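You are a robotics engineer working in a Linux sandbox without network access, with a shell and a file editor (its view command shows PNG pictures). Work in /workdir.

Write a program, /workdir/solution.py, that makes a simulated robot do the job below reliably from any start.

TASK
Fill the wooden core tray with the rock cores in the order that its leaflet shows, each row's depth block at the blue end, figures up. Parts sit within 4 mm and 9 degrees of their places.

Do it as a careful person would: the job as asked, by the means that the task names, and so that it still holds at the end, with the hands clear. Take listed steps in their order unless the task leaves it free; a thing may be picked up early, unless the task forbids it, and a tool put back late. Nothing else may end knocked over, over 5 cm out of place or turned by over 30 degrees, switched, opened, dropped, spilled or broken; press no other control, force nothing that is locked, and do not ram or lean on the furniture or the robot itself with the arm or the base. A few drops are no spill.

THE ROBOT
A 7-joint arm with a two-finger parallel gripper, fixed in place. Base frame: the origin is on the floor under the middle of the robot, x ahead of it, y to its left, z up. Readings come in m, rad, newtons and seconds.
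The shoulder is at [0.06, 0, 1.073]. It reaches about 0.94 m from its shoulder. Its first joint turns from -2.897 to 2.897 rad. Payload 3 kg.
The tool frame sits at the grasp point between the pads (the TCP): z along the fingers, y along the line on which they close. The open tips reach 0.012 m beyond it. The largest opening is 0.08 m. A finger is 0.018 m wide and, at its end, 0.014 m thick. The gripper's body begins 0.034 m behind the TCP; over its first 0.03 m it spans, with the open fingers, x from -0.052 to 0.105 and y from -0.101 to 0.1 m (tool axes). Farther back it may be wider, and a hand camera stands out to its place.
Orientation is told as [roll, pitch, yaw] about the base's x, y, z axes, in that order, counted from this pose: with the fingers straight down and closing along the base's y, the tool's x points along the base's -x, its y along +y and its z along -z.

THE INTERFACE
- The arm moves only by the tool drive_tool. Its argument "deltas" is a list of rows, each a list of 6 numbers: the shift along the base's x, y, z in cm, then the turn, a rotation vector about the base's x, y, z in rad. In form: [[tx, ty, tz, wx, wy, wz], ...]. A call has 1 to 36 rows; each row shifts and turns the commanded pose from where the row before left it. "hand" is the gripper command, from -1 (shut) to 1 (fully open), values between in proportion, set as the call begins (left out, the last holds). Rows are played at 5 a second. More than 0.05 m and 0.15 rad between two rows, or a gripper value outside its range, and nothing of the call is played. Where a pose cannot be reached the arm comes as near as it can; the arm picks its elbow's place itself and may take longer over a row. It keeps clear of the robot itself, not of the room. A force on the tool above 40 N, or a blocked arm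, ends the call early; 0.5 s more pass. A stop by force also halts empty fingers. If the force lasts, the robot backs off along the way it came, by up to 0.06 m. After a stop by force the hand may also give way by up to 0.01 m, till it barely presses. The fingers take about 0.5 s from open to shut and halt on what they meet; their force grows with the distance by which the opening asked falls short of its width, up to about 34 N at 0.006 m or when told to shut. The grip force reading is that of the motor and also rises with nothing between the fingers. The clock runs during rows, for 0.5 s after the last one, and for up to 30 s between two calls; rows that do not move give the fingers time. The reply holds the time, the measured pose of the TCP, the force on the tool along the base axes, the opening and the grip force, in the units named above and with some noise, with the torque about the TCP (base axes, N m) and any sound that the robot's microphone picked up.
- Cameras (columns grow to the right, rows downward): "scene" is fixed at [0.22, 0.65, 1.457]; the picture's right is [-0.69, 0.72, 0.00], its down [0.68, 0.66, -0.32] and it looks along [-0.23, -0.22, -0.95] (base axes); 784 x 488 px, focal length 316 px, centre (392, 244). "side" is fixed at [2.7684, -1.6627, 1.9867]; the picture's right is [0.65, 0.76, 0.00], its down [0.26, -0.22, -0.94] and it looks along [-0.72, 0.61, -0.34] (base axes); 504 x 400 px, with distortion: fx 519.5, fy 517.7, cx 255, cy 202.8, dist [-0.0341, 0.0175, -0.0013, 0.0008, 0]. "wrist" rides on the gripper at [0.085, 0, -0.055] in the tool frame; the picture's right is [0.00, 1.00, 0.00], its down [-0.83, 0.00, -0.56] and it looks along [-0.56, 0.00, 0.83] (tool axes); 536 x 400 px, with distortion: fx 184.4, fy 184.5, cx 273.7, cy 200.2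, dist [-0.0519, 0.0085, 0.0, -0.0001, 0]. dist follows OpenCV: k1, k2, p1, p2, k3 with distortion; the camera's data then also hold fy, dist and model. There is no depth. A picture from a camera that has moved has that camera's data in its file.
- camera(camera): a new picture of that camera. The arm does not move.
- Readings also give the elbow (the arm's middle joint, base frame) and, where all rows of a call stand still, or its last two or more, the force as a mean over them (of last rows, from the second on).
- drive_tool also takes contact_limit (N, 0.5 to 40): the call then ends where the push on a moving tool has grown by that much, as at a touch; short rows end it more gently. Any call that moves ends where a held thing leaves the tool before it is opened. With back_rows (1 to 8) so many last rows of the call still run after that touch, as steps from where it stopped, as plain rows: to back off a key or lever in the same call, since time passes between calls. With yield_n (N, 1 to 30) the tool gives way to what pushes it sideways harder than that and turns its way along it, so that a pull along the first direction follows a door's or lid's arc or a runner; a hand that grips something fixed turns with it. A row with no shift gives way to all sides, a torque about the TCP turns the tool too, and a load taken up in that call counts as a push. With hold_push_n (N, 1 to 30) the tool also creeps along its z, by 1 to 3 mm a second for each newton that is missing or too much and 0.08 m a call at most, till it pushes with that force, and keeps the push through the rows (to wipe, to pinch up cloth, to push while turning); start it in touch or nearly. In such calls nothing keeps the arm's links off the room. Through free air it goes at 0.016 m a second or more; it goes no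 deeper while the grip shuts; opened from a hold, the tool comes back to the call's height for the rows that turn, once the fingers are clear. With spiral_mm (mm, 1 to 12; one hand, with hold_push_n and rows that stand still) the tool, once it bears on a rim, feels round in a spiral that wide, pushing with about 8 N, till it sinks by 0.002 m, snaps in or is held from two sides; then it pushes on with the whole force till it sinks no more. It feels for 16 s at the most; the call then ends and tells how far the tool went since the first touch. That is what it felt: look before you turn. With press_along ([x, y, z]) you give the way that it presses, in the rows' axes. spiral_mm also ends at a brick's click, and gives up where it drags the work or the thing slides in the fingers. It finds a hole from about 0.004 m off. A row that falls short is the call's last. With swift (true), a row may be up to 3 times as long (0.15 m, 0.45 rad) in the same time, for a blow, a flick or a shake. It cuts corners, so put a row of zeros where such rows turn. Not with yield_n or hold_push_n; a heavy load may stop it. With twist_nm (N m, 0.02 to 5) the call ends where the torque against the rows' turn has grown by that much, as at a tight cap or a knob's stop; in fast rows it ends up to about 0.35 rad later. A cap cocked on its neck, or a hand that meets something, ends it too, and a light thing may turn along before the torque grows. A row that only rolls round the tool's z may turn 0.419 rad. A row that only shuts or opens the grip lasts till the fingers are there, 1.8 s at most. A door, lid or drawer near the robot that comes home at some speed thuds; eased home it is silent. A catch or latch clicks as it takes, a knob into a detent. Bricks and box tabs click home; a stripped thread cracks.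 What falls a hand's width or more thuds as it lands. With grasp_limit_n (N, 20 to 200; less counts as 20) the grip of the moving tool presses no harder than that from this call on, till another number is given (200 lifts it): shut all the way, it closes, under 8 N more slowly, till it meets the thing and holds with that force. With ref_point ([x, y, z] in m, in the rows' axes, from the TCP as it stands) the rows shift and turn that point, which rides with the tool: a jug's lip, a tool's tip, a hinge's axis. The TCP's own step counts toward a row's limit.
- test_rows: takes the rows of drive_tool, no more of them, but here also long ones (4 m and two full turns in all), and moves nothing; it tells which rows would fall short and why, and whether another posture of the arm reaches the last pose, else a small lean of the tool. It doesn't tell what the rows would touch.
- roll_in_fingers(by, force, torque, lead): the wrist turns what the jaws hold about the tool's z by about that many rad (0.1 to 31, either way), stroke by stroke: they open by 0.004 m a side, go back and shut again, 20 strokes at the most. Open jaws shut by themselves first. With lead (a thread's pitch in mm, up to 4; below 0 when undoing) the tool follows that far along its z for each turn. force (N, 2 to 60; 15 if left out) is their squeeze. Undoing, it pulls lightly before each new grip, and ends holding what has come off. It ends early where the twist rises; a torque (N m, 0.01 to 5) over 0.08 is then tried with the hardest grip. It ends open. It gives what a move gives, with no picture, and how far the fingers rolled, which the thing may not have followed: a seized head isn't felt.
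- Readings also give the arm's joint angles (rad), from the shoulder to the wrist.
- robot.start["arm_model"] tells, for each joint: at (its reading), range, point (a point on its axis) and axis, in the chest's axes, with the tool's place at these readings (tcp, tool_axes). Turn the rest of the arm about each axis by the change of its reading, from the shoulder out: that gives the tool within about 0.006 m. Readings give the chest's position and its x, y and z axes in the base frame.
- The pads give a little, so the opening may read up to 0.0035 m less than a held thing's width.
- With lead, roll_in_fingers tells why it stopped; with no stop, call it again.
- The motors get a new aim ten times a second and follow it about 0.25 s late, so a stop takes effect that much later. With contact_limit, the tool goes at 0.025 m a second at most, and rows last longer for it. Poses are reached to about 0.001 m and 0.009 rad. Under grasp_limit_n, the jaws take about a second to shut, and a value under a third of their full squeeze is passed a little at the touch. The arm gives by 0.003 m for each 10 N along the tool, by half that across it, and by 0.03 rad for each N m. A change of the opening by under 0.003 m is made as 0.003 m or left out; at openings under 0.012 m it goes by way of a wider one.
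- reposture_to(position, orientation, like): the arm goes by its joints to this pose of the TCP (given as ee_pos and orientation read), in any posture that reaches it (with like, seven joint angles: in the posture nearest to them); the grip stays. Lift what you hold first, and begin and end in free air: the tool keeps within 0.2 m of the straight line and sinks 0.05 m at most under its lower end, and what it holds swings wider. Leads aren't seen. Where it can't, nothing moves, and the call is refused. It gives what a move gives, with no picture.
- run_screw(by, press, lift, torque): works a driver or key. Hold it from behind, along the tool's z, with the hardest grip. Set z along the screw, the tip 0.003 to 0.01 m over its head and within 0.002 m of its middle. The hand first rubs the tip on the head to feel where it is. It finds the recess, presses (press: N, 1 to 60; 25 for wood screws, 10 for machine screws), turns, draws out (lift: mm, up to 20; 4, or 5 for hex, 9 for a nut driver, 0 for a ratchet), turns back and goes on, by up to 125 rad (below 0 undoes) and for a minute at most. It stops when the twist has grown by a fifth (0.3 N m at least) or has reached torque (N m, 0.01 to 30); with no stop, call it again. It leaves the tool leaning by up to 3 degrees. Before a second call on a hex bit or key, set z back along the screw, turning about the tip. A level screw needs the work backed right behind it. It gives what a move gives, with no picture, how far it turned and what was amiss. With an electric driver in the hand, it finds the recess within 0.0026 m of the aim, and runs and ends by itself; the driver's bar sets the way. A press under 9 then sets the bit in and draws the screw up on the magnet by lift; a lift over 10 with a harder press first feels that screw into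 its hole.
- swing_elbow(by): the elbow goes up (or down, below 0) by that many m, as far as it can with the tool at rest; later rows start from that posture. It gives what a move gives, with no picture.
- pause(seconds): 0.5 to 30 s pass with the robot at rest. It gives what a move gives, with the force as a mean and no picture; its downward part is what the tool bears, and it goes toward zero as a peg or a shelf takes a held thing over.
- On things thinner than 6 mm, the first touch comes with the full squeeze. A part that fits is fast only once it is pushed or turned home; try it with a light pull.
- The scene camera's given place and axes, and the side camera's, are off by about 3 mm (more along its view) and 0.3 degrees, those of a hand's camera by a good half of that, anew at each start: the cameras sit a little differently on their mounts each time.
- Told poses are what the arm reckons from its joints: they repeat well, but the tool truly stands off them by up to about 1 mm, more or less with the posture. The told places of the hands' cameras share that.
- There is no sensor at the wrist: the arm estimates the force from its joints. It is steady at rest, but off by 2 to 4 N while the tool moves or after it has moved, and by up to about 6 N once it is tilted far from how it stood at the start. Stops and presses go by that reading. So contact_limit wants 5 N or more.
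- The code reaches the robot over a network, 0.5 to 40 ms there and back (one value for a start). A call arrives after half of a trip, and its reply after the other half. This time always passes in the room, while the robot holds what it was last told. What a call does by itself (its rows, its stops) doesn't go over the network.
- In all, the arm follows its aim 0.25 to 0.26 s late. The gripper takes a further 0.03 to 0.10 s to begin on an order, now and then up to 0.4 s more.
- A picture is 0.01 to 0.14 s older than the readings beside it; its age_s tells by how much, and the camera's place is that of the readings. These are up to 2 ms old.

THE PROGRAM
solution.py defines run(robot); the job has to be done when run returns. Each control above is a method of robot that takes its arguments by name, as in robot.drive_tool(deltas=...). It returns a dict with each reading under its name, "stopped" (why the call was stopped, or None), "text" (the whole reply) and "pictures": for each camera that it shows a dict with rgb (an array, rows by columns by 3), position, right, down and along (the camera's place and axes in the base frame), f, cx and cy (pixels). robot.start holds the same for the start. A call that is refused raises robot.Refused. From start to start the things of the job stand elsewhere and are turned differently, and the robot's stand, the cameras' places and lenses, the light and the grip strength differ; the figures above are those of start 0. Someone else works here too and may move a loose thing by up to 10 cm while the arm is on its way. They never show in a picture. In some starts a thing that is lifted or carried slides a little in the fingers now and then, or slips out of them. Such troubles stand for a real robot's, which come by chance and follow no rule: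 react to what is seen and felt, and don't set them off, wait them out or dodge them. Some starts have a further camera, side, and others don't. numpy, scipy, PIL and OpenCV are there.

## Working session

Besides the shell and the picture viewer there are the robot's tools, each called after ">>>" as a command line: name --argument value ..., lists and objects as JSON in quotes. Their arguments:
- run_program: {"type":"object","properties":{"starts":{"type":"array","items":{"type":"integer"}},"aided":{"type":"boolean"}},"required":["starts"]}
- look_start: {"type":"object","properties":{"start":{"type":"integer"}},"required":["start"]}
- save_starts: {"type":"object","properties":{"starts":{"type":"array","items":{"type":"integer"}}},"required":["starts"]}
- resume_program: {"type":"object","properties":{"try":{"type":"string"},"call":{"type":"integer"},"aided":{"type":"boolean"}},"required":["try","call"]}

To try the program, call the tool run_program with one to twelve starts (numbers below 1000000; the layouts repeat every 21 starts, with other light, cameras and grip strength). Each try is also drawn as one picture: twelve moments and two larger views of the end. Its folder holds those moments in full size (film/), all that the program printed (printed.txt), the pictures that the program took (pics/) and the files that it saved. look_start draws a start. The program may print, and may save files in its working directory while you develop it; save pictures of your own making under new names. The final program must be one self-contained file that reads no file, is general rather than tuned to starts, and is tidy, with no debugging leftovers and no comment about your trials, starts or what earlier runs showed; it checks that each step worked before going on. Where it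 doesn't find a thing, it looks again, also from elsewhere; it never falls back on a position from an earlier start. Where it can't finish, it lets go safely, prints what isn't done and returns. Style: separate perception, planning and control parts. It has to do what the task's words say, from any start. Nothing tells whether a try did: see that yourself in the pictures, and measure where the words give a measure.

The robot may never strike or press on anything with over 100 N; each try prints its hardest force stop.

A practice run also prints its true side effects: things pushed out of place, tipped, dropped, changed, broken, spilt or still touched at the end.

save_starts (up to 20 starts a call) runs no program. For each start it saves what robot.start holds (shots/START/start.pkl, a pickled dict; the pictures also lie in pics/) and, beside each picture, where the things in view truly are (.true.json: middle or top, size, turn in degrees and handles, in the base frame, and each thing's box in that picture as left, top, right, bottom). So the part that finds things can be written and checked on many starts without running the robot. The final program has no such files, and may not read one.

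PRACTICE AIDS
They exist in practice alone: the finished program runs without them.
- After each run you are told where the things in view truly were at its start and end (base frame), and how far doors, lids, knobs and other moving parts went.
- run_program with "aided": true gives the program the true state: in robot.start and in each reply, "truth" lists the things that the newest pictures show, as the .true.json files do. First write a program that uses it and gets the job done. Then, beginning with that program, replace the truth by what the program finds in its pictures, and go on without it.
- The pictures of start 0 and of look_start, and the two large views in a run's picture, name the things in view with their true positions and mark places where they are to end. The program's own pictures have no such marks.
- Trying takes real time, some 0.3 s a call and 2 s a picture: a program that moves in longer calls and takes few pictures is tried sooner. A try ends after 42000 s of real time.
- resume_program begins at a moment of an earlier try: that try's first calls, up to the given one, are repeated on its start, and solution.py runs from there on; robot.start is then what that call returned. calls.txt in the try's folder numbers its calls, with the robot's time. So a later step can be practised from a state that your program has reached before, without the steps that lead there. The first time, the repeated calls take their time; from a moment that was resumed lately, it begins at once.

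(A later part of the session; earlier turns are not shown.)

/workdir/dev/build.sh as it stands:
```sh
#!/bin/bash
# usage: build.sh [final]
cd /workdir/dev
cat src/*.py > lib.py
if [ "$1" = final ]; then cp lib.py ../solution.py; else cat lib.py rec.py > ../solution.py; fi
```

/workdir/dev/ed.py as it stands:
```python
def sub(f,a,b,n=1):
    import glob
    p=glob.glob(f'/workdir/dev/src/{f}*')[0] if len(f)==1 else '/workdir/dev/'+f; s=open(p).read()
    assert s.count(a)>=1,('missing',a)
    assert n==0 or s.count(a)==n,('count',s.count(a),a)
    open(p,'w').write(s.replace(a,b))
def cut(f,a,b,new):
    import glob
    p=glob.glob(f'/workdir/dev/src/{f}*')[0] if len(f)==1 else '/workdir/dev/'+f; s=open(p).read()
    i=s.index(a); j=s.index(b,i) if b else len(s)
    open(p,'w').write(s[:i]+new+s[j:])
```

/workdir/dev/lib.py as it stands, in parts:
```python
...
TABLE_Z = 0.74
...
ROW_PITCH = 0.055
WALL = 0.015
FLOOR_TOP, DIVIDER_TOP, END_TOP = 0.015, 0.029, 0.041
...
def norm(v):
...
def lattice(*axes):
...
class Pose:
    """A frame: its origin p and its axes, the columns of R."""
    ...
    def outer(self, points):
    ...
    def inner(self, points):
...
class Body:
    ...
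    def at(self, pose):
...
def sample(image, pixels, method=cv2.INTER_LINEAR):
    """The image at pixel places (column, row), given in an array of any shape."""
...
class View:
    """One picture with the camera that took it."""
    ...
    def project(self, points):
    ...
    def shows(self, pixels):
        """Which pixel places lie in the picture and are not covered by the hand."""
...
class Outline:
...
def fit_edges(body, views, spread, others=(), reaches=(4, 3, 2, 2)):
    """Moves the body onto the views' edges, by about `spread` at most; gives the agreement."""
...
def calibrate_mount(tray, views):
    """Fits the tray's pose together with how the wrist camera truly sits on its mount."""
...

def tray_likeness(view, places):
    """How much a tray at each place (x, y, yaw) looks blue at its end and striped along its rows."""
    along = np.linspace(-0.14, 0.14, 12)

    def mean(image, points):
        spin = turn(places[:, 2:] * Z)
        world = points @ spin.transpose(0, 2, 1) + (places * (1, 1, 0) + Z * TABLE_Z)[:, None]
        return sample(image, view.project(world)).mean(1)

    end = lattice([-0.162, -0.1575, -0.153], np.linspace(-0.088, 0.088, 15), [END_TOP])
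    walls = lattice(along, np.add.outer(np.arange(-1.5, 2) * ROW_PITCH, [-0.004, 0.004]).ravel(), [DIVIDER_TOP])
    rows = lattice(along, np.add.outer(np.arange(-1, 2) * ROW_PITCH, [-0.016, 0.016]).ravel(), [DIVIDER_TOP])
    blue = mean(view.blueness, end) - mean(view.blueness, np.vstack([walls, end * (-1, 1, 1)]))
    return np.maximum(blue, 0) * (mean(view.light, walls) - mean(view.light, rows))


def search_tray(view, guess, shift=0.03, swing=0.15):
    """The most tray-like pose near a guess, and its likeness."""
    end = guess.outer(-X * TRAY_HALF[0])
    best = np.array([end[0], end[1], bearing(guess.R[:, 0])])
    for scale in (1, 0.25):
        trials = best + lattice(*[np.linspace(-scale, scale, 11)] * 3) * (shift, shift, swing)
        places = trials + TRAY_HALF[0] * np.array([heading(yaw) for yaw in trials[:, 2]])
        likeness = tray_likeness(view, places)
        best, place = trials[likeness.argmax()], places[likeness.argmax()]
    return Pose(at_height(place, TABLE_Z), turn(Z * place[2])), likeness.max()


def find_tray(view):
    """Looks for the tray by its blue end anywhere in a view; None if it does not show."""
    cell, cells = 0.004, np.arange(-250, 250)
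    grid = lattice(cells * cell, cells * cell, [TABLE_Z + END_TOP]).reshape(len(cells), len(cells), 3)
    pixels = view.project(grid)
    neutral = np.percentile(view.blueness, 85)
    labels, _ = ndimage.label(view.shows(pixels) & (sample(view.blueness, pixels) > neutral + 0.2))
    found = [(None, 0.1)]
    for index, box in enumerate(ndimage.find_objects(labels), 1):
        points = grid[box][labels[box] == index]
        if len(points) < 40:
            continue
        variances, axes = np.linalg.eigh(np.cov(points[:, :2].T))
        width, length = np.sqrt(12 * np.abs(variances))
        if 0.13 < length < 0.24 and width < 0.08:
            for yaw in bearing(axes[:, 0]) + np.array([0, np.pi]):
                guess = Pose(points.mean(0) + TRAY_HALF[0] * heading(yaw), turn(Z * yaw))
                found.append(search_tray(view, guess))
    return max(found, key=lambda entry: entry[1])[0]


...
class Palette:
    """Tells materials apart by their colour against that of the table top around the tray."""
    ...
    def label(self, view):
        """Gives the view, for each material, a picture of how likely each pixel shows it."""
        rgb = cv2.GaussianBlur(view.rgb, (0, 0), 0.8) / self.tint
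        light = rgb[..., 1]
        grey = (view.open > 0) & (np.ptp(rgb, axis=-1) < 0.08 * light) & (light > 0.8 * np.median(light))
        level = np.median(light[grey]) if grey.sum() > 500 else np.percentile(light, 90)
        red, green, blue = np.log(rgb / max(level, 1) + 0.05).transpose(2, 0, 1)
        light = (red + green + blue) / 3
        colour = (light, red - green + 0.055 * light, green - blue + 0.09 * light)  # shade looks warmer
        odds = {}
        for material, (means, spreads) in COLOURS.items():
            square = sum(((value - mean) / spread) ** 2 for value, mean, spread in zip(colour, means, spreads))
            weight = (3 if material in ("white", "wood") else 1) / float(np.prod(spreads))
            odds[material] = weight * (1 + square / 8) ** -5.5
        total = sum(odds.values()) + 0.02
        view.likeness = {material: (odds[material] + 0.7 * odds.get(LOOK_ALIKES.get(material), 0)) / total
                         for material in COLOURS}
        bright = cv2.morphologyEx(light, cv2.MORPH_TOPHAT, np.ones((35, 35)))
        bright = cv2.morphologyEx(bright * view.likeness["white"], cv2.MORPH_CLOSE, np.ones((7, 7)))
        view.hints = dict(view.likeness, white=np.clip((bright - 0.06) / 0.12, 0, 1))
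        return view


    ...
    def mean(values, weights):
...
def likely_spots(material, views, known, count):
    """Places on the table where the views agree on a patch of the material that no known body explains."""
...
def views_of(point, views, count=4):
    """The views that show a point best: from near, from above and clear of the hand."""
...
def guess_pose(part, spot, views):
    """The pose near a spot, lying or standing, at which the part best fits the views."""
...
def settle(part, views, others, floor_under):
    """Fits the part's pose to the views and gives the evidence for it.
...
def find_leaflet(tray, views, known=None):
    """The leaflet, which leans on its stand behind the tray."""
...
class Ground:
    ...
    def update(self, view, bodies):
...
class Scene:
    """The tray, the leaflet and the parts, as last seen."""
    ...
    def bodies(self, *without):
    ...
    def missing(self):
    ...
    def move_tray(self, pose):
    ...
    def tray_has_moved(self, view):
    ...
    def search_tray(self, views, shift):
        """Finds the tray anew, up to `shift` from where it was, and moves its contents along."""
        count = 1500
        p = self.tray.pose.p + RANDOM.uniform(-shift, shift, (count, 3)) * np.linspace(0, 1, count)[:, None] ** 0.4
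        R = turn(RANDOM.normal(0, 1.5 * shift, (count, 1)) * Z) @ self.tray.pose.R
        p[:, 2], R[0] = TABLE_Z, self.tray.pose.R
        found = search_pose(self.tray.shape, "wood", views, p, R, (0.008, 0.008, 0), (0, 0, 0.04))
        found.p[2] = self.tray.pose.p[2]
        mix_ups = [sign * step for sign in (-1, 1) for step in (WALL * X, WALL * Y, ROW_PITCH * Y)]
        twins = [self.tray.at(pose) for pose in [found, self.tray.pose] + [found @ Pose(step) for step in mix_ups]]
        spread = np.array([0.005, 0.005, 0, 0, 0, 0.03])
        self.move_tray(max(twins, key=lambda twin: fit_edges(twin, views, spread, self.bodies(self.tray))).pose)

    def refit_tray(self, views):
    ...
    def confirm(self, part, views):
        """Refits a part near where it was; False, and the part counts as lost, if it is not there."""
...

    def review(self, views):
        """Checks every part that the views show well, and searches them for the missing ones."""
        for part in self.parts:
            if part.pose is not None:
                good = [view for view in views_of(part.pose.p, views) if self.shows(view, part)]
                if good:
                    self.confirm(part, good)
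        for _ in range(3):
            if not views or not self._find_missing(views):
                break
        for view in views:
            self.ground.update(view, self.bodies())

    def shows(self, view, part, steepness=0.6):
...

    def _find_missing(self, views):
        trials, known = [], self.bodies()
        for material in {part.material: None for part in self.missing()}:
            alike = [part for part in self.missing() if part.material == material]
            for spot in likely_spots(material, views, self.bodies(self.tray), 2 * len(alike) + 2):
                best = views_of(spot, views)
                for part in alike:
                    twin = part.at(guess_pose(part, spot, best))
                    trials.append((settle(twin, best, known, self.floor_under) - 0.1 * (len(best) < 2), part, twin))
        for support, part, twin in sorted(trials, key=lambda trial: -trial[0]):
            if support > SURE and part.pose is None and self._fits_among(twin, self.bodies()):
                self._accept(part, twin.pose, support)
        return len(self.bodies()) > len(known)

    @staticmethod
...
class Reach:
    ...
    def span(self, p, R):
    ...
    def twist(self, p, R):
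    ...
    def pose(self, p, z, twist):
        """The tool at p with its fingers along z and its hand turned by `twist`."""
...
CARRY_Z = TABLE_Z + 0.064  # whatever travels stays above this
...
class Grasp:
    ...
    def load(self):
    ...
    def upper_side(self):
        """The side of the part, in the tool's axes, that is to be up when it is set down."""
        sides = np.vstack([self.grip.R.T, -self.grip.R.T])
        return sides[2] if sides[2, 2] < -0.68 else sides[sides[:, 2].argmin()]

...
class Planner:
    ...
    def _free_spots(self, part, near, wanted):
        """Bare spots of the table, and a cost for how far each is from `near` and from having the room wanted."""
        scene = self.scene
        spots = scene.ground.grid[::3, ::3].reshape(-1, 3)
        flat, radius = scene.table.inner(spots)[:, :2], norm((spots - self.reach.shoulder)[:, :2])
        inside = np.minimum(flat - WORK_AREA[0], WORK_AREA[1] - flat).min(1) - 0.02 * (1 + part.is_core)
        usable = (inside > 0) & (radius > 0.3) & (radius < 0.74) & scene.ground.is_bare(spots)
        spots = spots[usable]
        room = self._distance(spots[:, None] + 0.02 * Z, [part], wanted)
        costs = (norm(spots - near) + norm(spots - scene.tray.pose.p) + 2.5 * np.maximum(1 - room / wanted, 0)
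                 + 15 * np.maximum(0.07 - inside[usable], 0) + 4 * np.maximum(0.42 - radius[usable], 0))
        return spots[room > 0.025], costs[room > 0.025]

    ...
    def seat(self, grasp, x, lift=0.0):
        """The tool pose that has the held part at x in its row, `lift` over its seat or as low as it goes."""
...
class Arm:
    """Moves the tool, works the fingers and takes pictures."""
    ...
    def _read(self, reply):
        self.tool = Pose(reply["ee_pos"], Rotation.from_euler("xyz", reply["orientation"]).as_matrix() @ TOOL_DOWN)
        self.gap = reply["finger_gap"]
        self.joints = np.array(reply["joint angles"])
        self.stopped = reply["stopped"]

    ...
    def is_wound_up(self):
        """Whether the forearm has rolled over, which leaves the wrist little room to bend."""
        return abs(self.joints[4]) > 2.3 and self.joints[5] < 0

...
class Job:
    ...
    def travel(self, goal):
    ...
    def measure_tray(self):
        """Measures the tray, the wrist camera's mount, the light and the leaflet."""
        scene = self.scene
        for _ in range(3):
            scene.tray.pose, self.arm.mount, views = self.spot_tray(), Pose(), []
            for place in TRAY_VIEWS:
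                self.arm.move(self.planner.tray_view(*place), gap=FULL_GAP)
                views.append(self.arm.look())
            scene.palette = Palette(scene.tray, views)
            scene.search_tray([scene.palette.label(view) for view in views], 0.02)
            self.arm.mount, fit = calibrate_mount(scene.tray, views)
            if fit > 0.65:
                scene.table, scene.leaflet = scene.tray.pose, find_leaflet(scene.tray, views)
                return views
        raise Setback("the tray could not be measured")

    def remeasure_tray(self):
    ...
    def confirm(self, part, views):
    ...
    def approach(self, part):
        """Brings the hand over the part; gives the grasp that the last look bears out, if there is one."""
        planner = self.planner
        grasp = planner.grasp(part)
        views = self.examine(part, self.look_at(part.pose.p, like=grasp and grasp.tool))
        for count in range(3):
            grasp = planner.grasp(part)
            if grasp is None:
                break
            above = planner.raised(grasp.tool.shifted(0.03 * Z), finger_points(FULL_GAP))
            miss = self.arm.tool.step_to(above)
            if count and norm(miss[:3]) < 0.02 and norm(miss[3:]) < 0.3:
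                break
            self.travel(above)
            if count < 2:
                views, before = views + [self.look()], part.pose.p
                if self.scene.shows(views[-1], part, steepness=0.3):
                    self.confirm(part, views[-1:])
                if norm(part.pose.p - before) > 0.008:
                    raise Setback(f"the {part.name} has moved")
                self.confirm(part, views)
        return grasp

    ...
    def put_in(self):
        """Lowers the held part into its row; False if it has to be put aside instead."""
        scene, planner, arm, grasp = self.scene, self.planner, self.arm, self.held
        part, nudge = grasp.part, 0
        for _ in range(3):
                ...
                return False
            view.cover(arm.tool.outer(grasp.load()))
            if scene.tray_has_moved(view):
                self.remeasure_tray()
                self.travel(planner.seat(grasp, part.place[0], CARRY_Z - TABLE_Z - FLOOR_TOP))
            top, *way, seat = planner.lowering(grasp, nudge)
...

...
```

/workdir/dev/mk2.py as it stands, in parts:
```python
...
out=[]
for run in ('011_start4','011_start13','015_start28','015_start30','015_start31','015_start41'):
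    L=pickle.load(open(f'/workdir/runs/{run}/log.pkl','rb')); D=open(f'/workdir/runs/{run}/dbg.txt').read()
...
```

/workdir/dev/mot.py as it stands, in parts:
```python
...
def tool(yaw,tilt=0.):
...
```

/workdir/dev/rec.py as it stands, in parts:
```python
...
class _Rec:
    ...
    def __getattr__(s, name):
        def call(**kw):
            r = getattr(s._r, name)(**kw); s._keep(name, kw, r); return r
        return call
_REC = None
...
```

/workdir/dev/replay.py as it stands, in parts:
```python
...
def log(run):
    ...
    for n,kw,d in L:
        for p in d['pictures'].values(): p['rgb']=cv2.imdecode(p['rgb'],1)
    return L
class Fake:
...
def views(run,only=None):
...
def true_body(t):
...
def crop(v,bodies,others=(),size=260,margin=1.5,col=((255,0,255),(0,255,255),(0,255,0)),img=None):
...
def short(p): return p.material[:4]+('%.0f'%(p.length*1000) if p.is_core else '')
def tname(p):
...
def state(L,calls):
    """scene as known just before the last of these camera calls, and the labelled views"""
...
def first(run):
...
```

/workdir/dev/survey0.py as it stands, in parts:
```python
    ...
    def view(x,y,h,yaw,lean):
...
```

```bash
cd /workdir/dev; cat > t10.py <<'E'
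from replay import *
L=pickle.load(open('/workdir/runs/015_start31/log.pkl','rb')); arm=Arm(Fake(L))
for i in (90,92,95):
    d=L[i][2]; arm._read(d); print(i,np.round(d['ee_pos'],3),d['orientation'],np.round(d['joint angles'],2),'span %.3f tw %.2f'%(arm.reach.span(arm.tool.p,arm.tool.R),arm.reach.twist(arm.tool.p,arm.tool.R)),[l for l in d['text'].split('\n') if 'reach' in l])
L=first('015_start28'); calls=[i for i,(n,k,d) in enumerate(L[:29]) if 'wrist' in d['pictures'] and i]
S,V=state(L,calls); w=S.by['whit']; T={}
for v in V: T.update(v.truth)
tb=true_body(T['white depth block']); print(S.tray.pose.inner(tb.pose.p))
for p in S.parts:
    if p is not w: p.pose=true_body(T[tname(p)]).pose
print(np.round(likely_spots('white',V,S.bodies(S.tray),8)-tb.pose.p,3))
best=views_of(tb.pose.p,V); 
for k in range(4):
    tw=w.at(guess_pose(w,tb.pose.p,best)); print(settle(tw,best,S.bodies(),S.floor_under),np.round(tw.pose.p-tb.pose.p,3))
cv2.imwrite('t.png',np.vstack([np.hstack([crop(v,[tb],margin=3) for v in best]),np.hstack([crop(v,[tb],margin=3,img=np.dstack([v.hints['white']*255]*3)) for v in best])])[...,::-1])
E
python t10.py
```

```text
90 [0.465 0.353 0.845] [-0.003, 0.3, 1.821] [ 2.86 -0.87 -1.98  2.06 -1.14  1.24 -0.32] span 0.480 tw 1.01 []
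92 [0.452 0.435 0.844] [0.017, 0.211, 2.41] [ 2.86 -1.61 -1.58  1.96 -1.74  1.74 -0.75] span 0.503 tw 1.49 ['out of reach, approached as far as the arm can: row 7 (row 7: joint 1 at its end (1 is at the shoulder); short by 0.018 m and 0.122 rad)']
95 [0.423 0.599 0.838] [0.002, 0.297, -2.756] [ 0.83  0.7   0.23  1.75 -0.64  0.54 -2.01] span 0.570 tw 2.41 []
[-0.14797847 -0.15159941  0.01943324]
[[-0.078 -0.472  0.017]
 [-0.118  0.368  0.017]
 [-0.063  0.218  0.017]
 [-0.068  0.088  0.017]
 [ 0.327  0.113  0.017]
 [ 0.002 -0.002  0.017]
 [ 0.042  0.018  0.017]
 [ 0.352  0.198  0.017]]
0.7761038 [-0.001 -0.    -0.   ]
0.7863983 [-0.001 -0.    -0.   ]
0.79087025 [-0.001 -0.    -0.   ]
0.7782611 [-0.001 -0.    -0.   ]
```

View /workdir/dev/t.png

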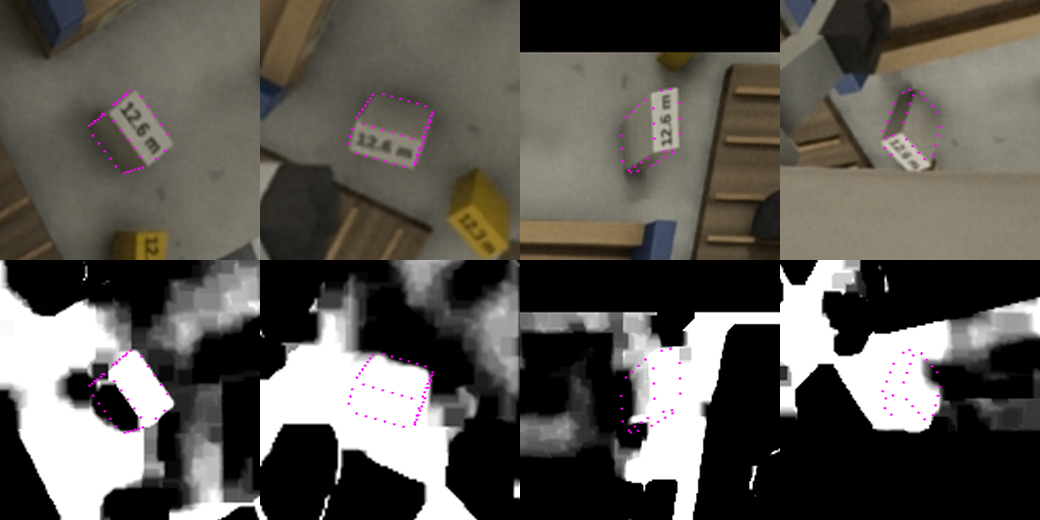

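```bash
cd /workdir/dev; cat > b6.py <<'E'
from replay import *
import os
out=[]
for f in sorted(os.listdir('/tmp/first')):
    L=first(f[:-4]); calls=[i for i,(n,k,d) in enumerate(L[:29]) if 'wrist' in d['pictures'] and i]
    S,V=state(L,calls); w=S.by['whit']; T={}
    for v in V: T.update(v.truth)
    if not T: continue
    tb=true_body(T['white depth block'])
    for p in S.parts: p.pose=None
    d=norm((likely_spots('white',V,S.bodies(S.tray),20)-tb.pose.p)[:,:2]); out.append(int(np.argmax(d<.015)) if (d<.015).any() else None)
print(out)
E
python b6.py; cat > e1.py <<'E'
from ed import *
sub('f','''        view.hints = dict(view.likeness, white=np.clip((bright - 0.06) / 0.12, 0, 1))
''','''        figures = cv2.morphologyEx(light, cv2.MORPH_BLACKHAT, np.ones((5, 5)))
        figures = cv2.blur(figures * cv2.erode(cv2.blur(view.likeness["white"], (7, 7)), np.ones((5, 5))), (7, 7))
        white = np.clip((bright - 0.06) / 0.12, 0, 1) * np.clip(0.5 + figures / 0.08, 0, 1)
        view.hints = dict(view.likeness, white=white)
''')
E
python e1.py; ./build.sh; python b6.py
```

```text
[None, 0, 1, 0, 0, 0, 5, 0, 0, 0, 0, 0]
[0, 0, 0, 0, 0, 0, 0, 0, 0, 0, 0, 0]
```

```bash
cd /workdir/dev; cat > e1.py <<'E'
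from ed import *
sub('g','''        for _ in range(3):
            if not views or not self._find_missing(views):
                break
''','''        for spare_spots in (2, 3, 9) if views else ():
            self._find_missing(views, spare_spots)
''')
sub('g','def _find_missing(self, views):','def _find_missing(self, views, spare_spots):')
sub('g','2 * len(alike) + 2)','2 * len(alike) + spare_spots)')
sub('g','''        return len(self.bodies()) > len(known)
''','')
sub('g','''        spread = np.array([0.005, 0.005, 0, 0, 0, 0.03])
        self.move_tray(max(twins, key=lambda twin: fit_edges(twin, views, spread, self.bodies(self.tray))).pose)
''','''        spread, others = np.array([0.005, 0.005, 0, 0, 0, 0.03]), self.bodies(self.tray)
        fits = [fit_edges(twin, views, spread, others) + blue_end_fit(twin, views) for twin in twins]
        self.move_tray(twins[np.argmax(fits)].pose)
''')
sub('e','def search_tray(view, guess','''def blue_end_fit(tray, views):
    """From 0 to 1, how blue the views show the top of the tray's blue end."""
    places = [view.project(tray.pose.outer(BLUE_TOP)) for view in views]
    blue = np.concatenate([sample(view.likeness["blue"], at[view.shows(at)]) for view, at in zip(views, places)])
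    return blue.sum() / max(len(blue), len(BLUE_TOP))


def align_tray(view, guess''')
sub('e','found.append(search_tray(','found.append(align_tray(')
sub('e','''    end = lattice([-0.162, -0.1575, -0.153], np.linspace(-0.088, 0.088, 15), [END_TOP])
''','')
sub('e','mean(view.blueness, end) - mean(view.blueness, np.vstack([walls, end * (-1, 1, 1)]))','mean(view.blueness, BLUE_TOP) - mean(view.blueness, np.vstack([walls, BLUE_TOP * (-1, 1, 1)]))')
sub('e','def tray_likeness(','''BLUE_TOP = lattice([-0.162, -0.1575, -0.153], np.linspace(-0.088, 0.088, 15), [END_TOP])


def tray_likeness(''')
sub('m','''            scene.search_tray([scene.palette.label(view) for view in views], 0.02)
            self.arm.mount, fit = calibrate_mount(scene.tray, views)
''','''            views = [scene.palette.label(view) for view in views]
            for shift in (0.02, 0.01):
                scene.search_tray(views, shift)
                self.arm.mount, fit = calibrate_mount(scene.tray, views)
''')
sub('m','''        for _ in range(3):
            self.travel(planner.seat(grasp, part.place[0], CARRY_Z - TABLE_Z - FLOOR_TOP))
''','''        for count in range(3):
            self.travel(planner.seat(grasp, part.place[0], CARRY_Z - TABLE_Z - FLOOR_TOP))
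''')
sub('m','''            if scene.tray_has_moved(view):
                self.remeasure_tray()
''','''            if count == 2 or scene.tray_has_moved(view):
                scene.recheck(self.remeasure_tray())
''')
sub('g','''    def review(self, views):
        """Checks every part that the views show well, and searches them for the missing ones."""
        for part in self.parts:
            if part.pose is not None:
                good = [view for view in views_of(part.pose.p, views) if self.shows(view, part)]
                if good:
                    self.confirm(part, good)
''','''    def recheck(self, views):
        """Refits every part that the views show well."""
        for part in self.parts:
            if part.pose is not None:
                good = [view for view in views_of(part.pose.p, views) if self.shows(view, part)]
                if good:
                    self.confirm(part, good)

    def review(self, views):
        """Refits the known parts and searches the views for the missing ones."""
        self.recheck(views)
''')
sub('i','sides[2, 2] < -0.68','sides[2, 2] < -0.55')
sub('i','costs = (norm(spots - near) + norm(spots - scene.tray.pose.p) + 2.5','costs = (2.5 * norm(spots - near) + norm(spots - scene.tray.pose.p) + 2.5')
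sub('k','''        """Whether the forearm has rolled over, which leaves the wrist little room to bend."""
        return abs(self.joints[4]) > 2.3 and self.joints[5] < 0''','''        """Whether the upper arm or the forearm has rolled over, which brings joints near their ends."""
        return abs(self.joints[2]) > 1.8 or (abs(self.joints[4]) > 2.3 and self.joints[5] < 0)''')
sub('rec.py',"        def call(**kw):\n","        def call(**kw):\n            if len(s.log) > 1100: raise RuntimeError('dev cap')\n")
E
python e1.py; ./build.sh; cat > b7.py <<'E'
"""tray measurement and survey, replayed"""
from replay import *
import os,time,sys
for f in sorted(os.listdir('/tmp/first')):
    if not f.startswith(tuple(sys.argv[1:]) or ''): continue
    L=first(f[:-4]); arm,sc,V=views(L[:29]); S=Scene(); t0=time.process_time()
    if 'scene' not in L[1][2]['pictures'] or len(V)!=13: print(f,'odd'); continue
    S.tray.pose=find_tray(View(L[1][2]['pictures']['scene'])); S.palette=Palette(S.tray,V[:5]); [S.palette.label(v) for v in V]; o=[]
    for sh in (.02,.01):
        S.search_tray(V[:5],sh); m,fit=calibrate_mount(S.tray,V[:5]); o.append(round(float(fit),2))
    b=[round(float(blue_end_fit(S.tray.at(S.tray.pose@Pose(s)),V[:5])),2) for s in (0*X,WALL*X,-WALL*X,WALL*Y,ROW_PITCH*Y)]
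    for v in V: v.pose=v.told@m
    S.table=S.tray.pose; S.leaflet=find_leaflet(S.tray,V); S.review(V); T={}
    for v in V: T.update(v.truth)
    print(f[:-4],o,b,np.round(S.tray.pose.p,4),[short(p) for p in S.missing()],[(short(p),round(norm(p.pose.p-T[tname(p)]['centre'])*1e3)) for p in S.parts if p.pose and tname(p) in T and norm(p.pose.p-T[tname(p)]['centre'])>.004],'%.0fs'%(time.process_time()-t0))
E
python b7.py
```

```text
011_start1 [0.94, 0.94] [0.98, 0.61, 0.0, 0.85, 0.69] [0.3427 0.4138 0.7392] [] [] 28s
011_start13 [0.93, 0.93] [0.97, 0.57, 0.0, 0.84, 0.69] [0.3424 0.4142 0.7395] [] [] 27s
011_start3 [0.98, 0.98] [0.99, 0.62, 0.02, 0.85, 0.69] [0.6344 0.0505 0.7392] [] [] 25s
011_start4 [0.86, 0.86] [0.98, 0.59, 0.0, 0.84, 0.69] [0.6615 0.237  0.7393] [] [('lime48', 4)] 23s
013_start2 [0.95, 0.96] [0.99, 0.57, 0.0, 0.85, 0.7] [0.3429 0.4839 0.7393] [] [] 26s
014_start2 [0.95, 0.95] [0.99, 0.58, 0.0, 0.86, 0.71] [0.3427 0.4841 0.7396] [] [] 26s
015_start28 [0.96, 0.96] [0.98, 0.61, 0.0, 0.84, 0.69] [0.5346 0.1    0.7396] [] [] 26s
015_start30 [0.9, 0.9] [0.98, 0.58, 0.02, 0.86, 0.72] [6.851e-01 3.000e-04 7.396e-01] [] [] 25s
015_start31 [0.95, 0.95] [0.99, 0.62, 0.01, 0.84, 0.67] [0.5348 0.1505 0.739 ] [] [] 25s
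015_start36 [0.92, 0.92] [0.99, 0.59, 0.01, 0.85, 0.7] [0.4139 0.4141 0.7393] [] [] 23s
015_start40 [0.95, 0.95] [0.99, 0.56, 0.01, 0.86, 0.72] [0.6853 0.05   0.7401] [] [] 24s
015_start41 [0.93, 0.93] [0.97, 0.56, 0.0, 0.85, 0.71] [0.4138 0.4129 0.7396] [] [] 24s
```

>>> run_program --starts '[33,38,39,42,47,48]' --aided true

```text
start 33: the program ran to its end; ended at 924 s after 480 calls; force stops 0; side effects: none; picture: runs/016_start33/film.png
truly, at the start (base frame, m): red depth block middle [0.395, -0.149, 0.759], turned 131.0 degrees; long sandstone core middle [0.416, 0.349, 0.766], turned -92.0 degrees; short sandstone core middle [0.371, -0.44, 0.758], turned -68.0 degrees; medium sandstone core middle [0.618, 0.284, 0.762], turned -4.0 degrees; medium limestone core middle [0.483, 0.237, 0.766], turned -92.0 degrees; yellow depth block middle [0.324, 0.022, 0.759], turned 75.0 degrees; short limestone core middle [0.39, 0.107, 0.758], turned 128.0 degrees; long limestone core middle [0.525, -0.564, 0.758], turned 179.0 degrees; short schist core middle [0.486, 0.347, 0.766], turned -92.0 degrees; long schist core middle [0.463, -0.327, 0.766], turned -91.0 degrees; white depth block middle [0.378, -0.086, 0.759], turned -117.0 degrees; long basalt core middle [0.603, -0.329, 0.766], turned -91.0 degrees; short basalt core middle [0.411, 0.199, 0.766], turned -92.0 degrees; short granite core middle [0.533, -0.328, 0.766], turned -91.0 degrees; long granite core middle [0.346, 0.351, 0.766], turned -92.0 degrees; gneiss core middle [0.556, 0.345, 0.766], turned -92.0 degrees
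truly, at the end (base frame, m): red depth block middle [0.59, 0.089, 0.774], turned 180.0 degrees; long sandstone core middle [0.591, 0.031, 0.773], turned -90.0 degrees; short sandstone core middle [0.593, -0.039, 0.773], turned 90.0 degrees; medium sandstone core middle [0.591, -0.092, 0.773], turned -90.0 degrees; medium limestone core middle [0.591, -0.162, 0.773], turned -90.0 degrees; yellow depth block middle [0.536, 0.091, 0.774], turned 0.0 degrees; short limestone core middle [0.536, 0.055, 0.773], turned 90.0 degrees; long limestone core middle [0.535, -0.018, 0.773], turned -90.0 degrees; short schist core middle [0.536, -0.092, 0.773], turned -90.0 degrees; long schist core middle [0.535, -0.157, 0.773], turned -90.0 degrees; white depth block middle [0.48, 0.09, 0.774], turned 0.0 degrees; long basalt core middle [0.48, 0.046, 0.773], turned -90.0 degrees; short basalt core middle [0.48, -0.01, 0.773], turned -90.0 degrees; short granite core middle [0.48, -0.051, 0.773], turned -90.0 degrees; long granite core middle [0.48, -0.109, 0.773], turned -90.0 degrees; gneiss core middle [0.48, -0.172, 0.773], turned -90.0 degrees
Setback: the 95 mm sandstone core left the fingers.
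Setback: the 40 mm sandstone core left the fingers.
All depth blocks and cores are in their places.

start 38: the program ran to its end; ended at 2080 s after 737 calls; force stops 0; side effects: none; picture: runs/016_start38/film.png
truly, at the start (base frame, m): red depth block middle [0.459, 0.08, 0.759], turned 27.0 degrees; long sandstone core middle [0.088, 0.541, 0.766], turned -45.0 degrees; short sandstone core middle [0.566, -0.052, 0.758], turned 123.0 degrees; medium sandstone core middle [0.409, 0.576, 0.758], turned 84.0 degrees; medium limestone core middle [0.216, 0.513, 0.766], turned -45.0 degrees; yellow depth block middle [0.264, 0.262, 0.759], turned -163.0 degrees; short limestone core middle [0.217, 0.356, 0.758], turned -46.0 degrees; long limestone core middle [0.685, 0.08, 0.766], turned -42.0 degrees; short schist core middle [0.138, 0.59, 0.766], turned -45.0 degrees; long schist core middle [0.415, 0.123, 0.758], turned -149.0 degrees; white depth block middle [0.323, 0.186, 0.759], turned -109.0 degrees; long basalt core middle [0.65, 0.206, 0.766], turned -42.0 degrees; short basalt core middle [0.166, 0.463, 0.766], turned -45.0 degrees; short granite core middle [0.603, 0.154, 0.766], turned -42.0 degrees; long granite core middle [0.105, 0.335, 0.758], turned 129.0 degrees; gneiss core middle [0.268, 0.643, 0.758], turned -40.0 degrees
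truly, at the end (base frame, m): red depth block middle [0.368, 0.488, 0.774], turned 43.0 degrees; long sandstone core middle [0.409, 0.447, 0.773], turned -47.0 degrees; short sandstone core middle [0.454, 0.394, 0.773], turned 132.0 degrees; medium sandstone core middle [0.492, 0.356, 0.773], turned 133.0 degrees; medium limestone core middle [0.538, 0.303, 0.773], turned -47.0 degrees; yellow depth block middle [0.328, 0.452, 0.774], turned -137.0 degrees; short limestone core middle [0.352, 0.425, 0.773], turned -47.0 degrees; long limestone core middle [0.401, 0.371, 0.773], turned -47.0 degrees; short schist core middle [0.452, 0.316, 0.773], turned -47.0 degrees; long schist core middle [0.497, 0.267, 0.773], turned -47.0 degrees; white depth block middle [0.287, 0.413, 0.774], turned -137.0 degrees; long basalt core middle [0.317, 0.38, 0.773], turned -47.0 degrees; short basalt core middle [0.354, 0.338, 0.773], turned -47.0 degrees; short granite core middle [0.382, 0.308, 0.773], turned -47.0 degrees; long granite core middle [0.421, 0.267, 0.773], turned 133.0 degrees; gneiss core middle [0.464, 0.22, 0.773], turned -47.0 degrees
Setback: the 48 mm limestone core is not where it was.
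Setback: the 96 mm limestone core is not where it was.
Setback: the 96 mm limestone core is nowhere to be seen.
Setback: the 96 mm limestone core is nowhere to be seen.
Setback: the 48 mm limestone core is not where it was.
Not in place: yellow depth block.

start 39: the program ran to its end; ended at 592 s after 340 calls; force stops 0; side effects: none; picture: runs/016_start39/film.png
truly, at the start (base frame, m): red depth block middle [0.436, -0.128, 0.759], turned 18.0 degrees; long sandstone core middle [0.461, 0.305, 0.766], turned -91.0 degrees; short sandstone core middle [0.391, -0.24, 0.758], turned 11.0 degrees; medium sandstone core middle [0.725, 0.33, 0.758], turned 171.0 degrees; medium limestone core middle [0.53, 0.194, 0.766], turned -91.0 degrees; yellow depth block middle [0.42, 0.033, 0.759], turned -40.0 degrees; short limestone core middle [0.39, 0.196, 0.766], turned -91.0 degrees; long limestone core middle [0.514, -0.454, 0.766], turned -108.0 degrees; short schist core middle [0.518, 0.433, 0.758], turned 42.0 degrees; long schist core middle [0.394, -0.2, 0.758], turned -179.0 degrees; white depth block middle [0.414, -0.065, 0.759], turned -16.0 degrees; long basalt core middle [0.615, -0.372, 0.766], turned -108.0 degrees; short basalt core middle [0.46, 0.195, 0.766], turned -91.0 degrees; short granite core middle [0.548, -0.35, 0.766], turned -108.0 degrees; long granite core middle [0.442, 0.471, 0.758], turned -81.0 degrees; gneiss core middle [0.601, 0.303, 0.766], turned -91.0 degrees
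truly, at the end (base frame, m): red depth block middle [0.641, 0.09, 0.774], turned 2.0 degrees; long sandstone core middle [0.641, 0.033, 0.773], turned -90.0 degrees; short sandstone core middle [0.641, -0.037, 0.773], turned 90.0 degrees; medium sandstone core middle [0.64, -0.091, 0.773], turned 90.0 degrees; medium limestone core middle [0.64, -0.161, 0.773], turned -90.0 degrees; yellow depth block middle [0.586, 0.09, 0.774], turned 0.0 degrees; short limestone core middle [0.585, 0.057, 0.773], turned -90.0 degrees; long limestone core middle [0.585, -0.018, 0.773], turned -90.0 degrees; short schist core middle [0.587, -0.092, 0.773], turned 90.0 degrees; long schist core middle [0.585, -0.157, 0.773], turned -90.0 degrees; white depth block middle [0.53, 0.09, 0.774], turned 0.0 degrees; long basalt core middle [0.53, 0.046, 0.773], turned -90.0 degrees; short basalt core middle [0.53, -0.009, 0.773], turned -90.0 degrees; short granite core middle [0.53, -0.051, 0.773], turned -90.0 degrees; long granite core middle [0.53, -0.108, 0.773], turned -90.0 degrees; gneiss core middle [0.529, -0.171, 0.773], turned -90.0 degrees
Setback: the 40 mm sandstone core left the fingers.
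All depth blocks and cores are in their places.

start 42: the program ran to its end; ended at 574 s after 324 calls; force stops 1, the hardest at 40 N; side effects: none; picture: runs/016_start42/film.png
truly, at the start (base frame, m): red depth block middle [0.337, 0.353, 0.759], turned -112.0 degrees; long sandstone core middle [0.088, 0.739, 0.766], turned -59.0 degrees; short sandstone core middle [0.666, 0.11, 0.766], turned -30.0 degrees; medium sandstone core middle [0.264, 0.716, 0.766], turned -59.0 degrees; medium limestone core middle [0.204, 0.68, 0.766], turned -59.0 degrees; yellow depth block middle [0.204, 0.387, 0.759], turned 42.0 degrees; short limestone core middle [0.12, 0.477, 0.758], turned 137.0 degrees; long limestone core middle [0.7, 0.17, 0.766], turned -30.0 degrees; short schist core middle [0.148, 0.775, 0.766], turned -59.0 degrees; long schist core middle [0.382, 0.283, 0.758], turned -1.0 degrees; white depth block middle [0.288, 0.379, 0.759], turned -18.0 degrees; long basalt core middle [0.739, 0.38, 0.758], turned 159.0 degrees; short basalt core middle [0.222, 0.479, 0.758], turned -150.0 degrees; short granite core middle [0.605, 0.225, 0.766], turned -30.0 degrees; long granite core middle [0.027, 0.703, 0.766], turned -59.0 degrees; gneiss core middle [0.208, 0.81, 0.766], turned -59.0 degrees
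truly, at the end (base frame, m): red depth block middle [0.356, 0.624, 0.774], turned -136.0 degrees; long sandstone core middle [0.397, 0.583, 0.773], turned -45.0 degrees; short sandstone core middle [0.445, 0.534, 0.773], turned -46.0 degrees; medium sandstone core middle [0.484, 0.496, 0.773], turned -46.0 degrees; medium limestone core middle [0.533, 0.449, 0.773], turned -45.0 degrees; yellow depth block middle [0.317, 0.588, 0.774], turned 45.0 degrees; short limestone core middle [0.341, 0.561, 0.773], turned 135.0 degrees; long limestone core middle [0.392, 0.509, 0.773], turned -45.0 degrees; short schist core middle [0.445, 0.457, 0.773], turned -45.0 degrees; long schist core middle [0.49, 0.41, 0.773], turned -45.0 degrees; white depth block middle [0.278, 0.546, 0.774], turned 43.0 degrees; long basalt core middle [0.308, 0.514, 0.773], turned 135.0 degrees; short basalt core middle [0.348, 0.475, 0.773], turned 135.0 degrees; short granite core middle [0.378, 0.447, 0.773], turned -45.0 degrees; long granite core middle [0.419, 0.409, 0.773], turned -45.0 degrees; gneiss core middle [0.461, 0.359, 0.773], turned -45.0 degrees
All depth blocks and cores are in their places.

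start 47: the program ran to its end; ended at 629 s after 357 calls; force stops 0; side effects: none; picture: runs/016_start47/film.png
truly, at the start (base frame, m): red depth block middle [0.319, -0.274, 0.759], turned 146.0 degrees; long sandstone core middle [0.762, -0.036, 0.766], turned -129.0 degrees; short sandstone core middle [0.156, -0.427, 0.758], turned 19.0 degrees; medium sandstone core middle [0.803, -0.209, 0.766], turned -129.0 degrees; medium limestone core middle [0.748, -0.166, 0.766], turned -129.0 degrees; yellow depth block middle [0.383, -0.176, 0.759], turned 61.0 degrees; short limestone core middle [0.546, 0.018, 0.758], turned 71.0 degrees; long limestone core middle [0.196, -0.66, 0.766], turned -124.0 degrees; short schist core middle [0.816, -0.08, 0.766], turned -129.0 degrees; long schist core middle [0.228, -0.309, 0.758], turned 113.0 degrees; white depth block middle [0.39, -0.262, 0.759], turned 27.0 degrees; long basalt core middle [0.316, -0.609, 0.766], turned -124.0 degrees; short basalt core middle [0.693, -0.122, 0.766], turned -129.0 degrees; short granite core middle [0.281, -0.368, 0.758], turned 58.0 degrees; long granite core middle [0.629, 0.076, 0.758], turned -155.0 degrees; gneiss core middle [0.871, -0.123, 0.766], turned -129.0 degrees
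truly, at the end (base frame, m): red depth block middle [0.623, -0.284, 0.774], turned 135.0 degrees; long sandstone core middle [0.581, -0.325, 0.773], turned -136.0 degrees; short sandstone core middle [0.532, -0.373, 0.773], turned 45.0 degrees; medium sandstone core middle [0.494, -0.411, 0.773], turned -134.0 degrees; medium limestone core middle [0.443, -0.462, 0.773], turned -135.0 degrees; yellow depth block middle [0.582, -0.246, 0.774], turned 135.0 degrees; short limestone core middle [0.559, -0.27, 0.773], turned 46.0 degrees; long limestone core middle [0.507, -0.321, 0.773], turned -135.0 degrees; short schist core middle [0.455, -0.373, 0.773], turned -135.0 degrees; long schist core middle [0.408, -0.419, 0.773], turned -134.0 degrees; white depth block middle [0.544, -0.205, 0.774], turned -45.0 degrees; long basalt core middle [0.513, -0.237, 0.773], turned -135.0 degrees; short basalt core middle [0.473, -0.276, 0.773], turned -135.0 degrees; short granite core middle [0.445, -0.304, 0.773], turned 45.0 degrees; long granite core middle [0.404, -0.345, 0.773], turned -135.0 degrees; gneiss core middle [0.358, -0.388, 0.773], turned -135.0 degrees
Setback: the 72 mm limestone core is not where it was.
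All depth blocks and cores are in their places.

start 48: the program ran to its end; ended at 1109 s after 558 calls; force stops 0; side effects: none; picture: runs/016_start48/film.png
truly, at the start (base frame, m): red depth block middle [0.385, 0.333, 0.759], turned -124.0 degrees; long sandstone core middle [0.164, 0.626, 0.766], turned -47.0 degrees; short sandstone core middle [0.823, -0.094, 0.758], turned -115.0 degrees; medium sandstone core middle [0.341, 0.643, 0.766], turned -47.0 degrees; medium limestone core middle [0.29, 0.595, 0.766], turned -47.0 degrees; yellow depth block middle [0.386, 0.233, 0.759], turned -127.0 degrees; short limestone core middle [0.246, 0.364, 0.758], turned 80.0 degrees; long limestone core middle [0.709, 0.054, 0.766], turned -36.0 degrees; short schist core middle [0.214, 0.675, 0.766], turned -47.0 degrees; long schist core middle [0.558, 0.077, 0.766], turned -37.0 degrees; white depth block middle [0.348, 0.263, 0.759], turned -173.0 degrees; long basalt core middle [0.84, 0.244, 0.758], turned 126.0 degrees; short basalt core middle [0.212, 0.523, 0.766], turned 134.0 degrees; short granite core middle [0.62, 0.118, 0.766], turned -36.0 degrees; long granite core middle [0.064, 0.513, 0.758], turned 123.0 degrees; gneiss core middle [0.265, 0.723, 0.766], turned -47.0 degrees
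truly, at the end (base frame, m): red depth block middle [0.425, 0.552, 0.774], turned 45.0 degrees; long sandstone core middle [0.465, 0.512, 0.773], turned -45.0 degrees; short sandstone core middle [0.515, 0.461, 0.773], turned -46.0 degrees; medium sandstone core middle [0.553, 0.424, 0.773], turned -47.0 degrees; medium limestone core middle [0.603, 0.374, 0.773], turned -45.0 degrees; yellow depth block middle [0.386, 0.514, 0.774], turned -134.0 degrees; short limestone core middle [0.41, 0.488, 0.773], turned 135.0 degrees; long limestone core middle [0.463, 0.436, 0.773], turned -45.0 degrees; short schist core middle [0.515, 0.385, 0.773], turned -45.0 degrees; long schist core middle [0.563, 0.338, 0.773], turned -45.0 degrees; white depth block middle [0.347, 0.473, 0.774], turned -135.0 degrees; long basalt core middle [0.377, 0.44, 0.773], turned 135.0 degrees; short basalt core middle [0.417, 0.403, 0.773], turned 135.0 degrees; short granite core middle [0.447, 0.374, 0.773], turned -45.0 degrees; long granite core middle [0.488, 0.333, 0.773], turned 135.0 degrees; gneiss core middle [0.532, 0.288, 0.773], turned -45.0 degrees
Setback: the red depth block left the fingers.
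Not in place: yellow depth block.
```

```bash
cd /workdir/dev; python rep.py 016 > /tmp/r.txt; wc -l /tmp/r.txt; head -90 /tmp/r.txt
```

```text
117 /tmp/r.txt
== 016_start42 [324] cpu 69.5436
   [89] TRAY MOVED
   [201]   short row 6 the force on the tool  [0.3, 0.2, 1.2]
   [307] TRAY MOVED
   seen x -1.9 -0.8 0.2 -0.3 -0.4 -0.1 -1.7 -0.4 -2.2 0.5 -1.1 0.4 0.2 0.2 -0.5 -0.1 max xy 2.4
   true x -1.0 1.1 1.4 1.0 0.4 0.7 -1.6 0.4 -0.4 0.2 -0.4 0.8 1.2 0.8 -0.7 0.9 max 4.2 maxy 4.1
== 016_start39 [340] cpu 75.0591
   [72] SLID
   [115] PICKED sand40 tilt 0 w [40.0, 54.0, 39.9] grip [-0.1, -0.0, 6.0] twist 2.4 direct False
   [116] ASIDE sand40 [0.2207, 0.0448, 0.0236]
   [117]   short row 11 the held thing left th [-68.1, 9.6, -0.5]
   [117] SETBACK the 40 mm sandstone core left the fingers
   [129]   short row 16 the force on the tool  [-0.0, -0.2, 1.6]
   seen x -0.3 -0.5 -0.2 -1.2 -0.6 -0.5 -1.0 -1.1 -0.6 -0.4 -0.8 -0.3 -0.5 -0.7 -0.1 -1.0 max xy 2.1
   true x 0.3 0.4 0.5 -0.7 0.1 -0.1 -0.2 -1.3 0.0 0.3 -0.3 0.0 -0.4 0.2 -0.2 -0.7 max 2.3 maxy 2.3
== 016_start47 [357] cpu 76.7347
   [89] SLID
   [127]      confirm lime72 False 1 [0.0, 0.23] none
   [127] SETBACK the 72 mm limestone core is not where it was
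   [133] review 3 missing ['lime72']
   [282] PICKED gran40 tilt 0 w [40.0, 54.0, 39.9] grip [-0.8, 0.0, 6.1] twist 0.5 direct False
   [283] ASIDE gran40 [0.2279, -0.1189, 0.0237]
   seen x 1.5 -0.3 0.3 0.2 0.3 -0.4 0.2 0.9 0.1 -0.1 -1.4 0.9 0.5 -0.8 -0.4 -1.6 max xy 2.0
   true x 2.3 0.1 0.5 0.7 0.1 -0.3 1.6 0.9 0.0 -0.1 0.0 0.6 1.0 -0.8 -0.2 -0.7 max 2.7 maxy 2.6
== 016_start33 [480] cpu 105.6089
   [58]   short row 6 the force on the tool  [0.1, -0.2, -0.1]
   [87]   short row 8 the held thing left th [0.3, 0.0, -0.1]
   [87] SETBACK the 95 mm sandstone core left the fingers
   [119]   short row 17 the held thing left th [-92.8, -168.9, 0.9]
   [119] SETBACK the 40 mm sandstone core left the fingers
   [132] PICKED sand40 tilt 0 w [40.0, 54.0, 40.0] grip [-0.8, 0.0, 6.7] twist 1.9 direct False
   [133] ASIDE sand40 [0.2205, 0.1546, 0.025]
   [152] PICKED sand40 tilt 0 w [40.0, 54.0, 40.0] grip [0.2, -0.0, 6.5] twist 1.6 direct False
   [153] ASIDE sand40 [0.2196, 0.1549, 0.0248]
   [172] PICKED sand40 tilt 0 w [40.0, 54.0, 40.0] grip [-0.0, -0.0, 5.1] twist 1.6 direct False
   [173] ASIDE sand40 [0.2198, 0.1549, 0.0234]
   [192] PICKED sand40 tilt 0 w [40.0, 54.0, 40.0] grip [-0.1, 0.0, 6.4] twist 1.6 direct False
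   [193] ASIDE sand40 [0.2198, 0.1548, 0.0247]
   [212] PICKED sand40 tilt 0 w [40.0, 54.0, 40.0] grip [0.4, 0.0, 5.6] twist 1.6 direct False
   [213] ASIDE sand40 [0.2194, 0.155, 0.0239]
   [232] PICKED sand40 tilt 0 w [40.0, 54.0, 40.0] grip [-0.2, 0.0, 6.1] twist 1.6 direct False
   [233] ASIDE sand40 [0.2199, 0.1548, 0.0244]
   [252] PICKED sand40 tilt 0 w [40.0, 54.0, 40.0] grip [-0.3, 0.0, 5.4] twist 1.6 direct False
   [253] ASIDE sand40 [0.25, 0.1548, 0.0237]
   seen x -1.5 0.3 -0.0 0.3 1.8 -0.1 -0.5 -0.2 -0.7 -0.6 -1.2 0.1 -0.1 0.0 0.1 -0.9 max xy 2.9
   true x -1.7 0.3 -0.5 0.1 1.0 -0.2 -0.4 -0.4 -1.0 -0.7 -1.4 -0.9 -0.3 -0.8 -0.2 -0.6 max 2.9 maxy 2.7
== 016_start48 [558] cpu 265.2487
   [52] PICKED red tilt 0 w [18.0, 32.0, 18.0] grip [-2.8, -0.0, 11.8] twist 0.2 direct False
   [53] ASIDE red [-0.0288, -0.1498, 0.0313]
   [54]   short row 3 the held thing left th [0.4, -0.3, 0.5]
   [54] SETBACK the red depth block left the fingers
   [60]      confirm whit False 3 [0.05, 0.43] none
   [69] PICKED red tilt 0 w [36.0, 50.0, 37.4] grip [-3.2, 0.0, 6.1] twist 0.2 direct False
   [70] ASIDE red [0.1374, -0.1922, 0.0156]
   [96] PICKED red tilt 45 w [36.0, 50.0, 36.0] grip [-7.7, 0.0, 3.7] twist -1.3 direct False
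   [97] ASIDE red [0.1336, -0.1961, 0.0207]
   [138] PICKED whit tilt 0 w [36.0, 50.0, 35.4] grip [-2.2, -0.0, 5.1] twist 0.7 direct False
   [139] ASIDE whit [0.0556, -0.1918, 0.0146]
   [169] PICKED whit tilt 50 w [36.0, 50.0, 36.0] grip [-8.3, 0.0, 2.6] twist -1.5 direct False
   [170] ASIDE whit [0.0888, -0.1899, 0.019]
   [457] ASIDE lime48 [0.2254, 0.0218, 0.0278]
   [511] ASIDE lime48 [0.2249, 0.022, 0.0284]
   seen x -2.7 -0.6 0.8 -1.9 -0.6 -0.9 -0.7 -0.1 0.1 -1.4 0.6 0.9 0.3 0.7 0.4 -0.2 max xy 3.0
   true x -1.5 -0.7 0.1 -2.3 -0.0 -1.2 -0.6 -0.8 -0.2 -1.0 0.5 0.3 -0.7 -0.4 0.1 -0.4 max 2.7 maxy 2.7
== 016_start38 [737] cpu 4903.985
   [320] DRAGGED [-1.5, 1.0, -0.2]
   [333] DRAGGED [3.0, 3.4, -2.2]
   [334]   short None [-3.1, -2.9, -5.2]
   [346] DRAGGED [-0.9, 0.8, -0.2]
   [353]      confirm lime48 False 1 [0.34, 0.4] none
   [358]   short row 5 the force on the tool  [0.5, 0.3, 2.1]
   [359] DRAGGED [-1.3, 0.6, -0.2]
   [372]   short row 5 the force on the tool  [-0.5, 0.5, 1.9]
   [373] DRAGGED [-0.7, 1.1, -0.2]
   [386] DRAGGED [-0.4, 0.9, -0.1]
   [397]      confirm lime48 False 2 [0.66, 0.58] none
   [397] SETBACK the 48 mm limestone core is not where it was
   [409] DRAGGED [-3.1, 1.4, 0.0]
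   [421]   short row 5 the force on the tool  [0.5, -0.4, 1.9]
   [422] DRAGGED [-1.3, 2.5, 0.0]
   [439]   held False [0.0, 0.24, 0.31] [-18.9, 1.8, -0.0] err [-26.4, -2.3, 50.2]
   [439] PUT_IN FAILED
   [439] ASIDE lime48 [-0.2229, 0.1225, 0.026]
   [460]   held False [0.15, 0.15, 0.21] [0.0, 0.0, -0.0] err [-7.1, -2.4, 48.6]
   [460] PUT_IN FAILED
   [460] ASIDE lime48 [-0.2209, 0.1437, 0.0251]
   [462]   held False [0.23, 0.23, 0.28] [0.0, 0.0, 0.0] err [-121.6, 141.3, 47.5]
   [473]      confirm lime96 False 1 [0.07, 0.06] none
   [473] SETBACK the 96 mm limestone core is not where it was
   [485]   short None [-4.5, -0.3, -4.5]
```

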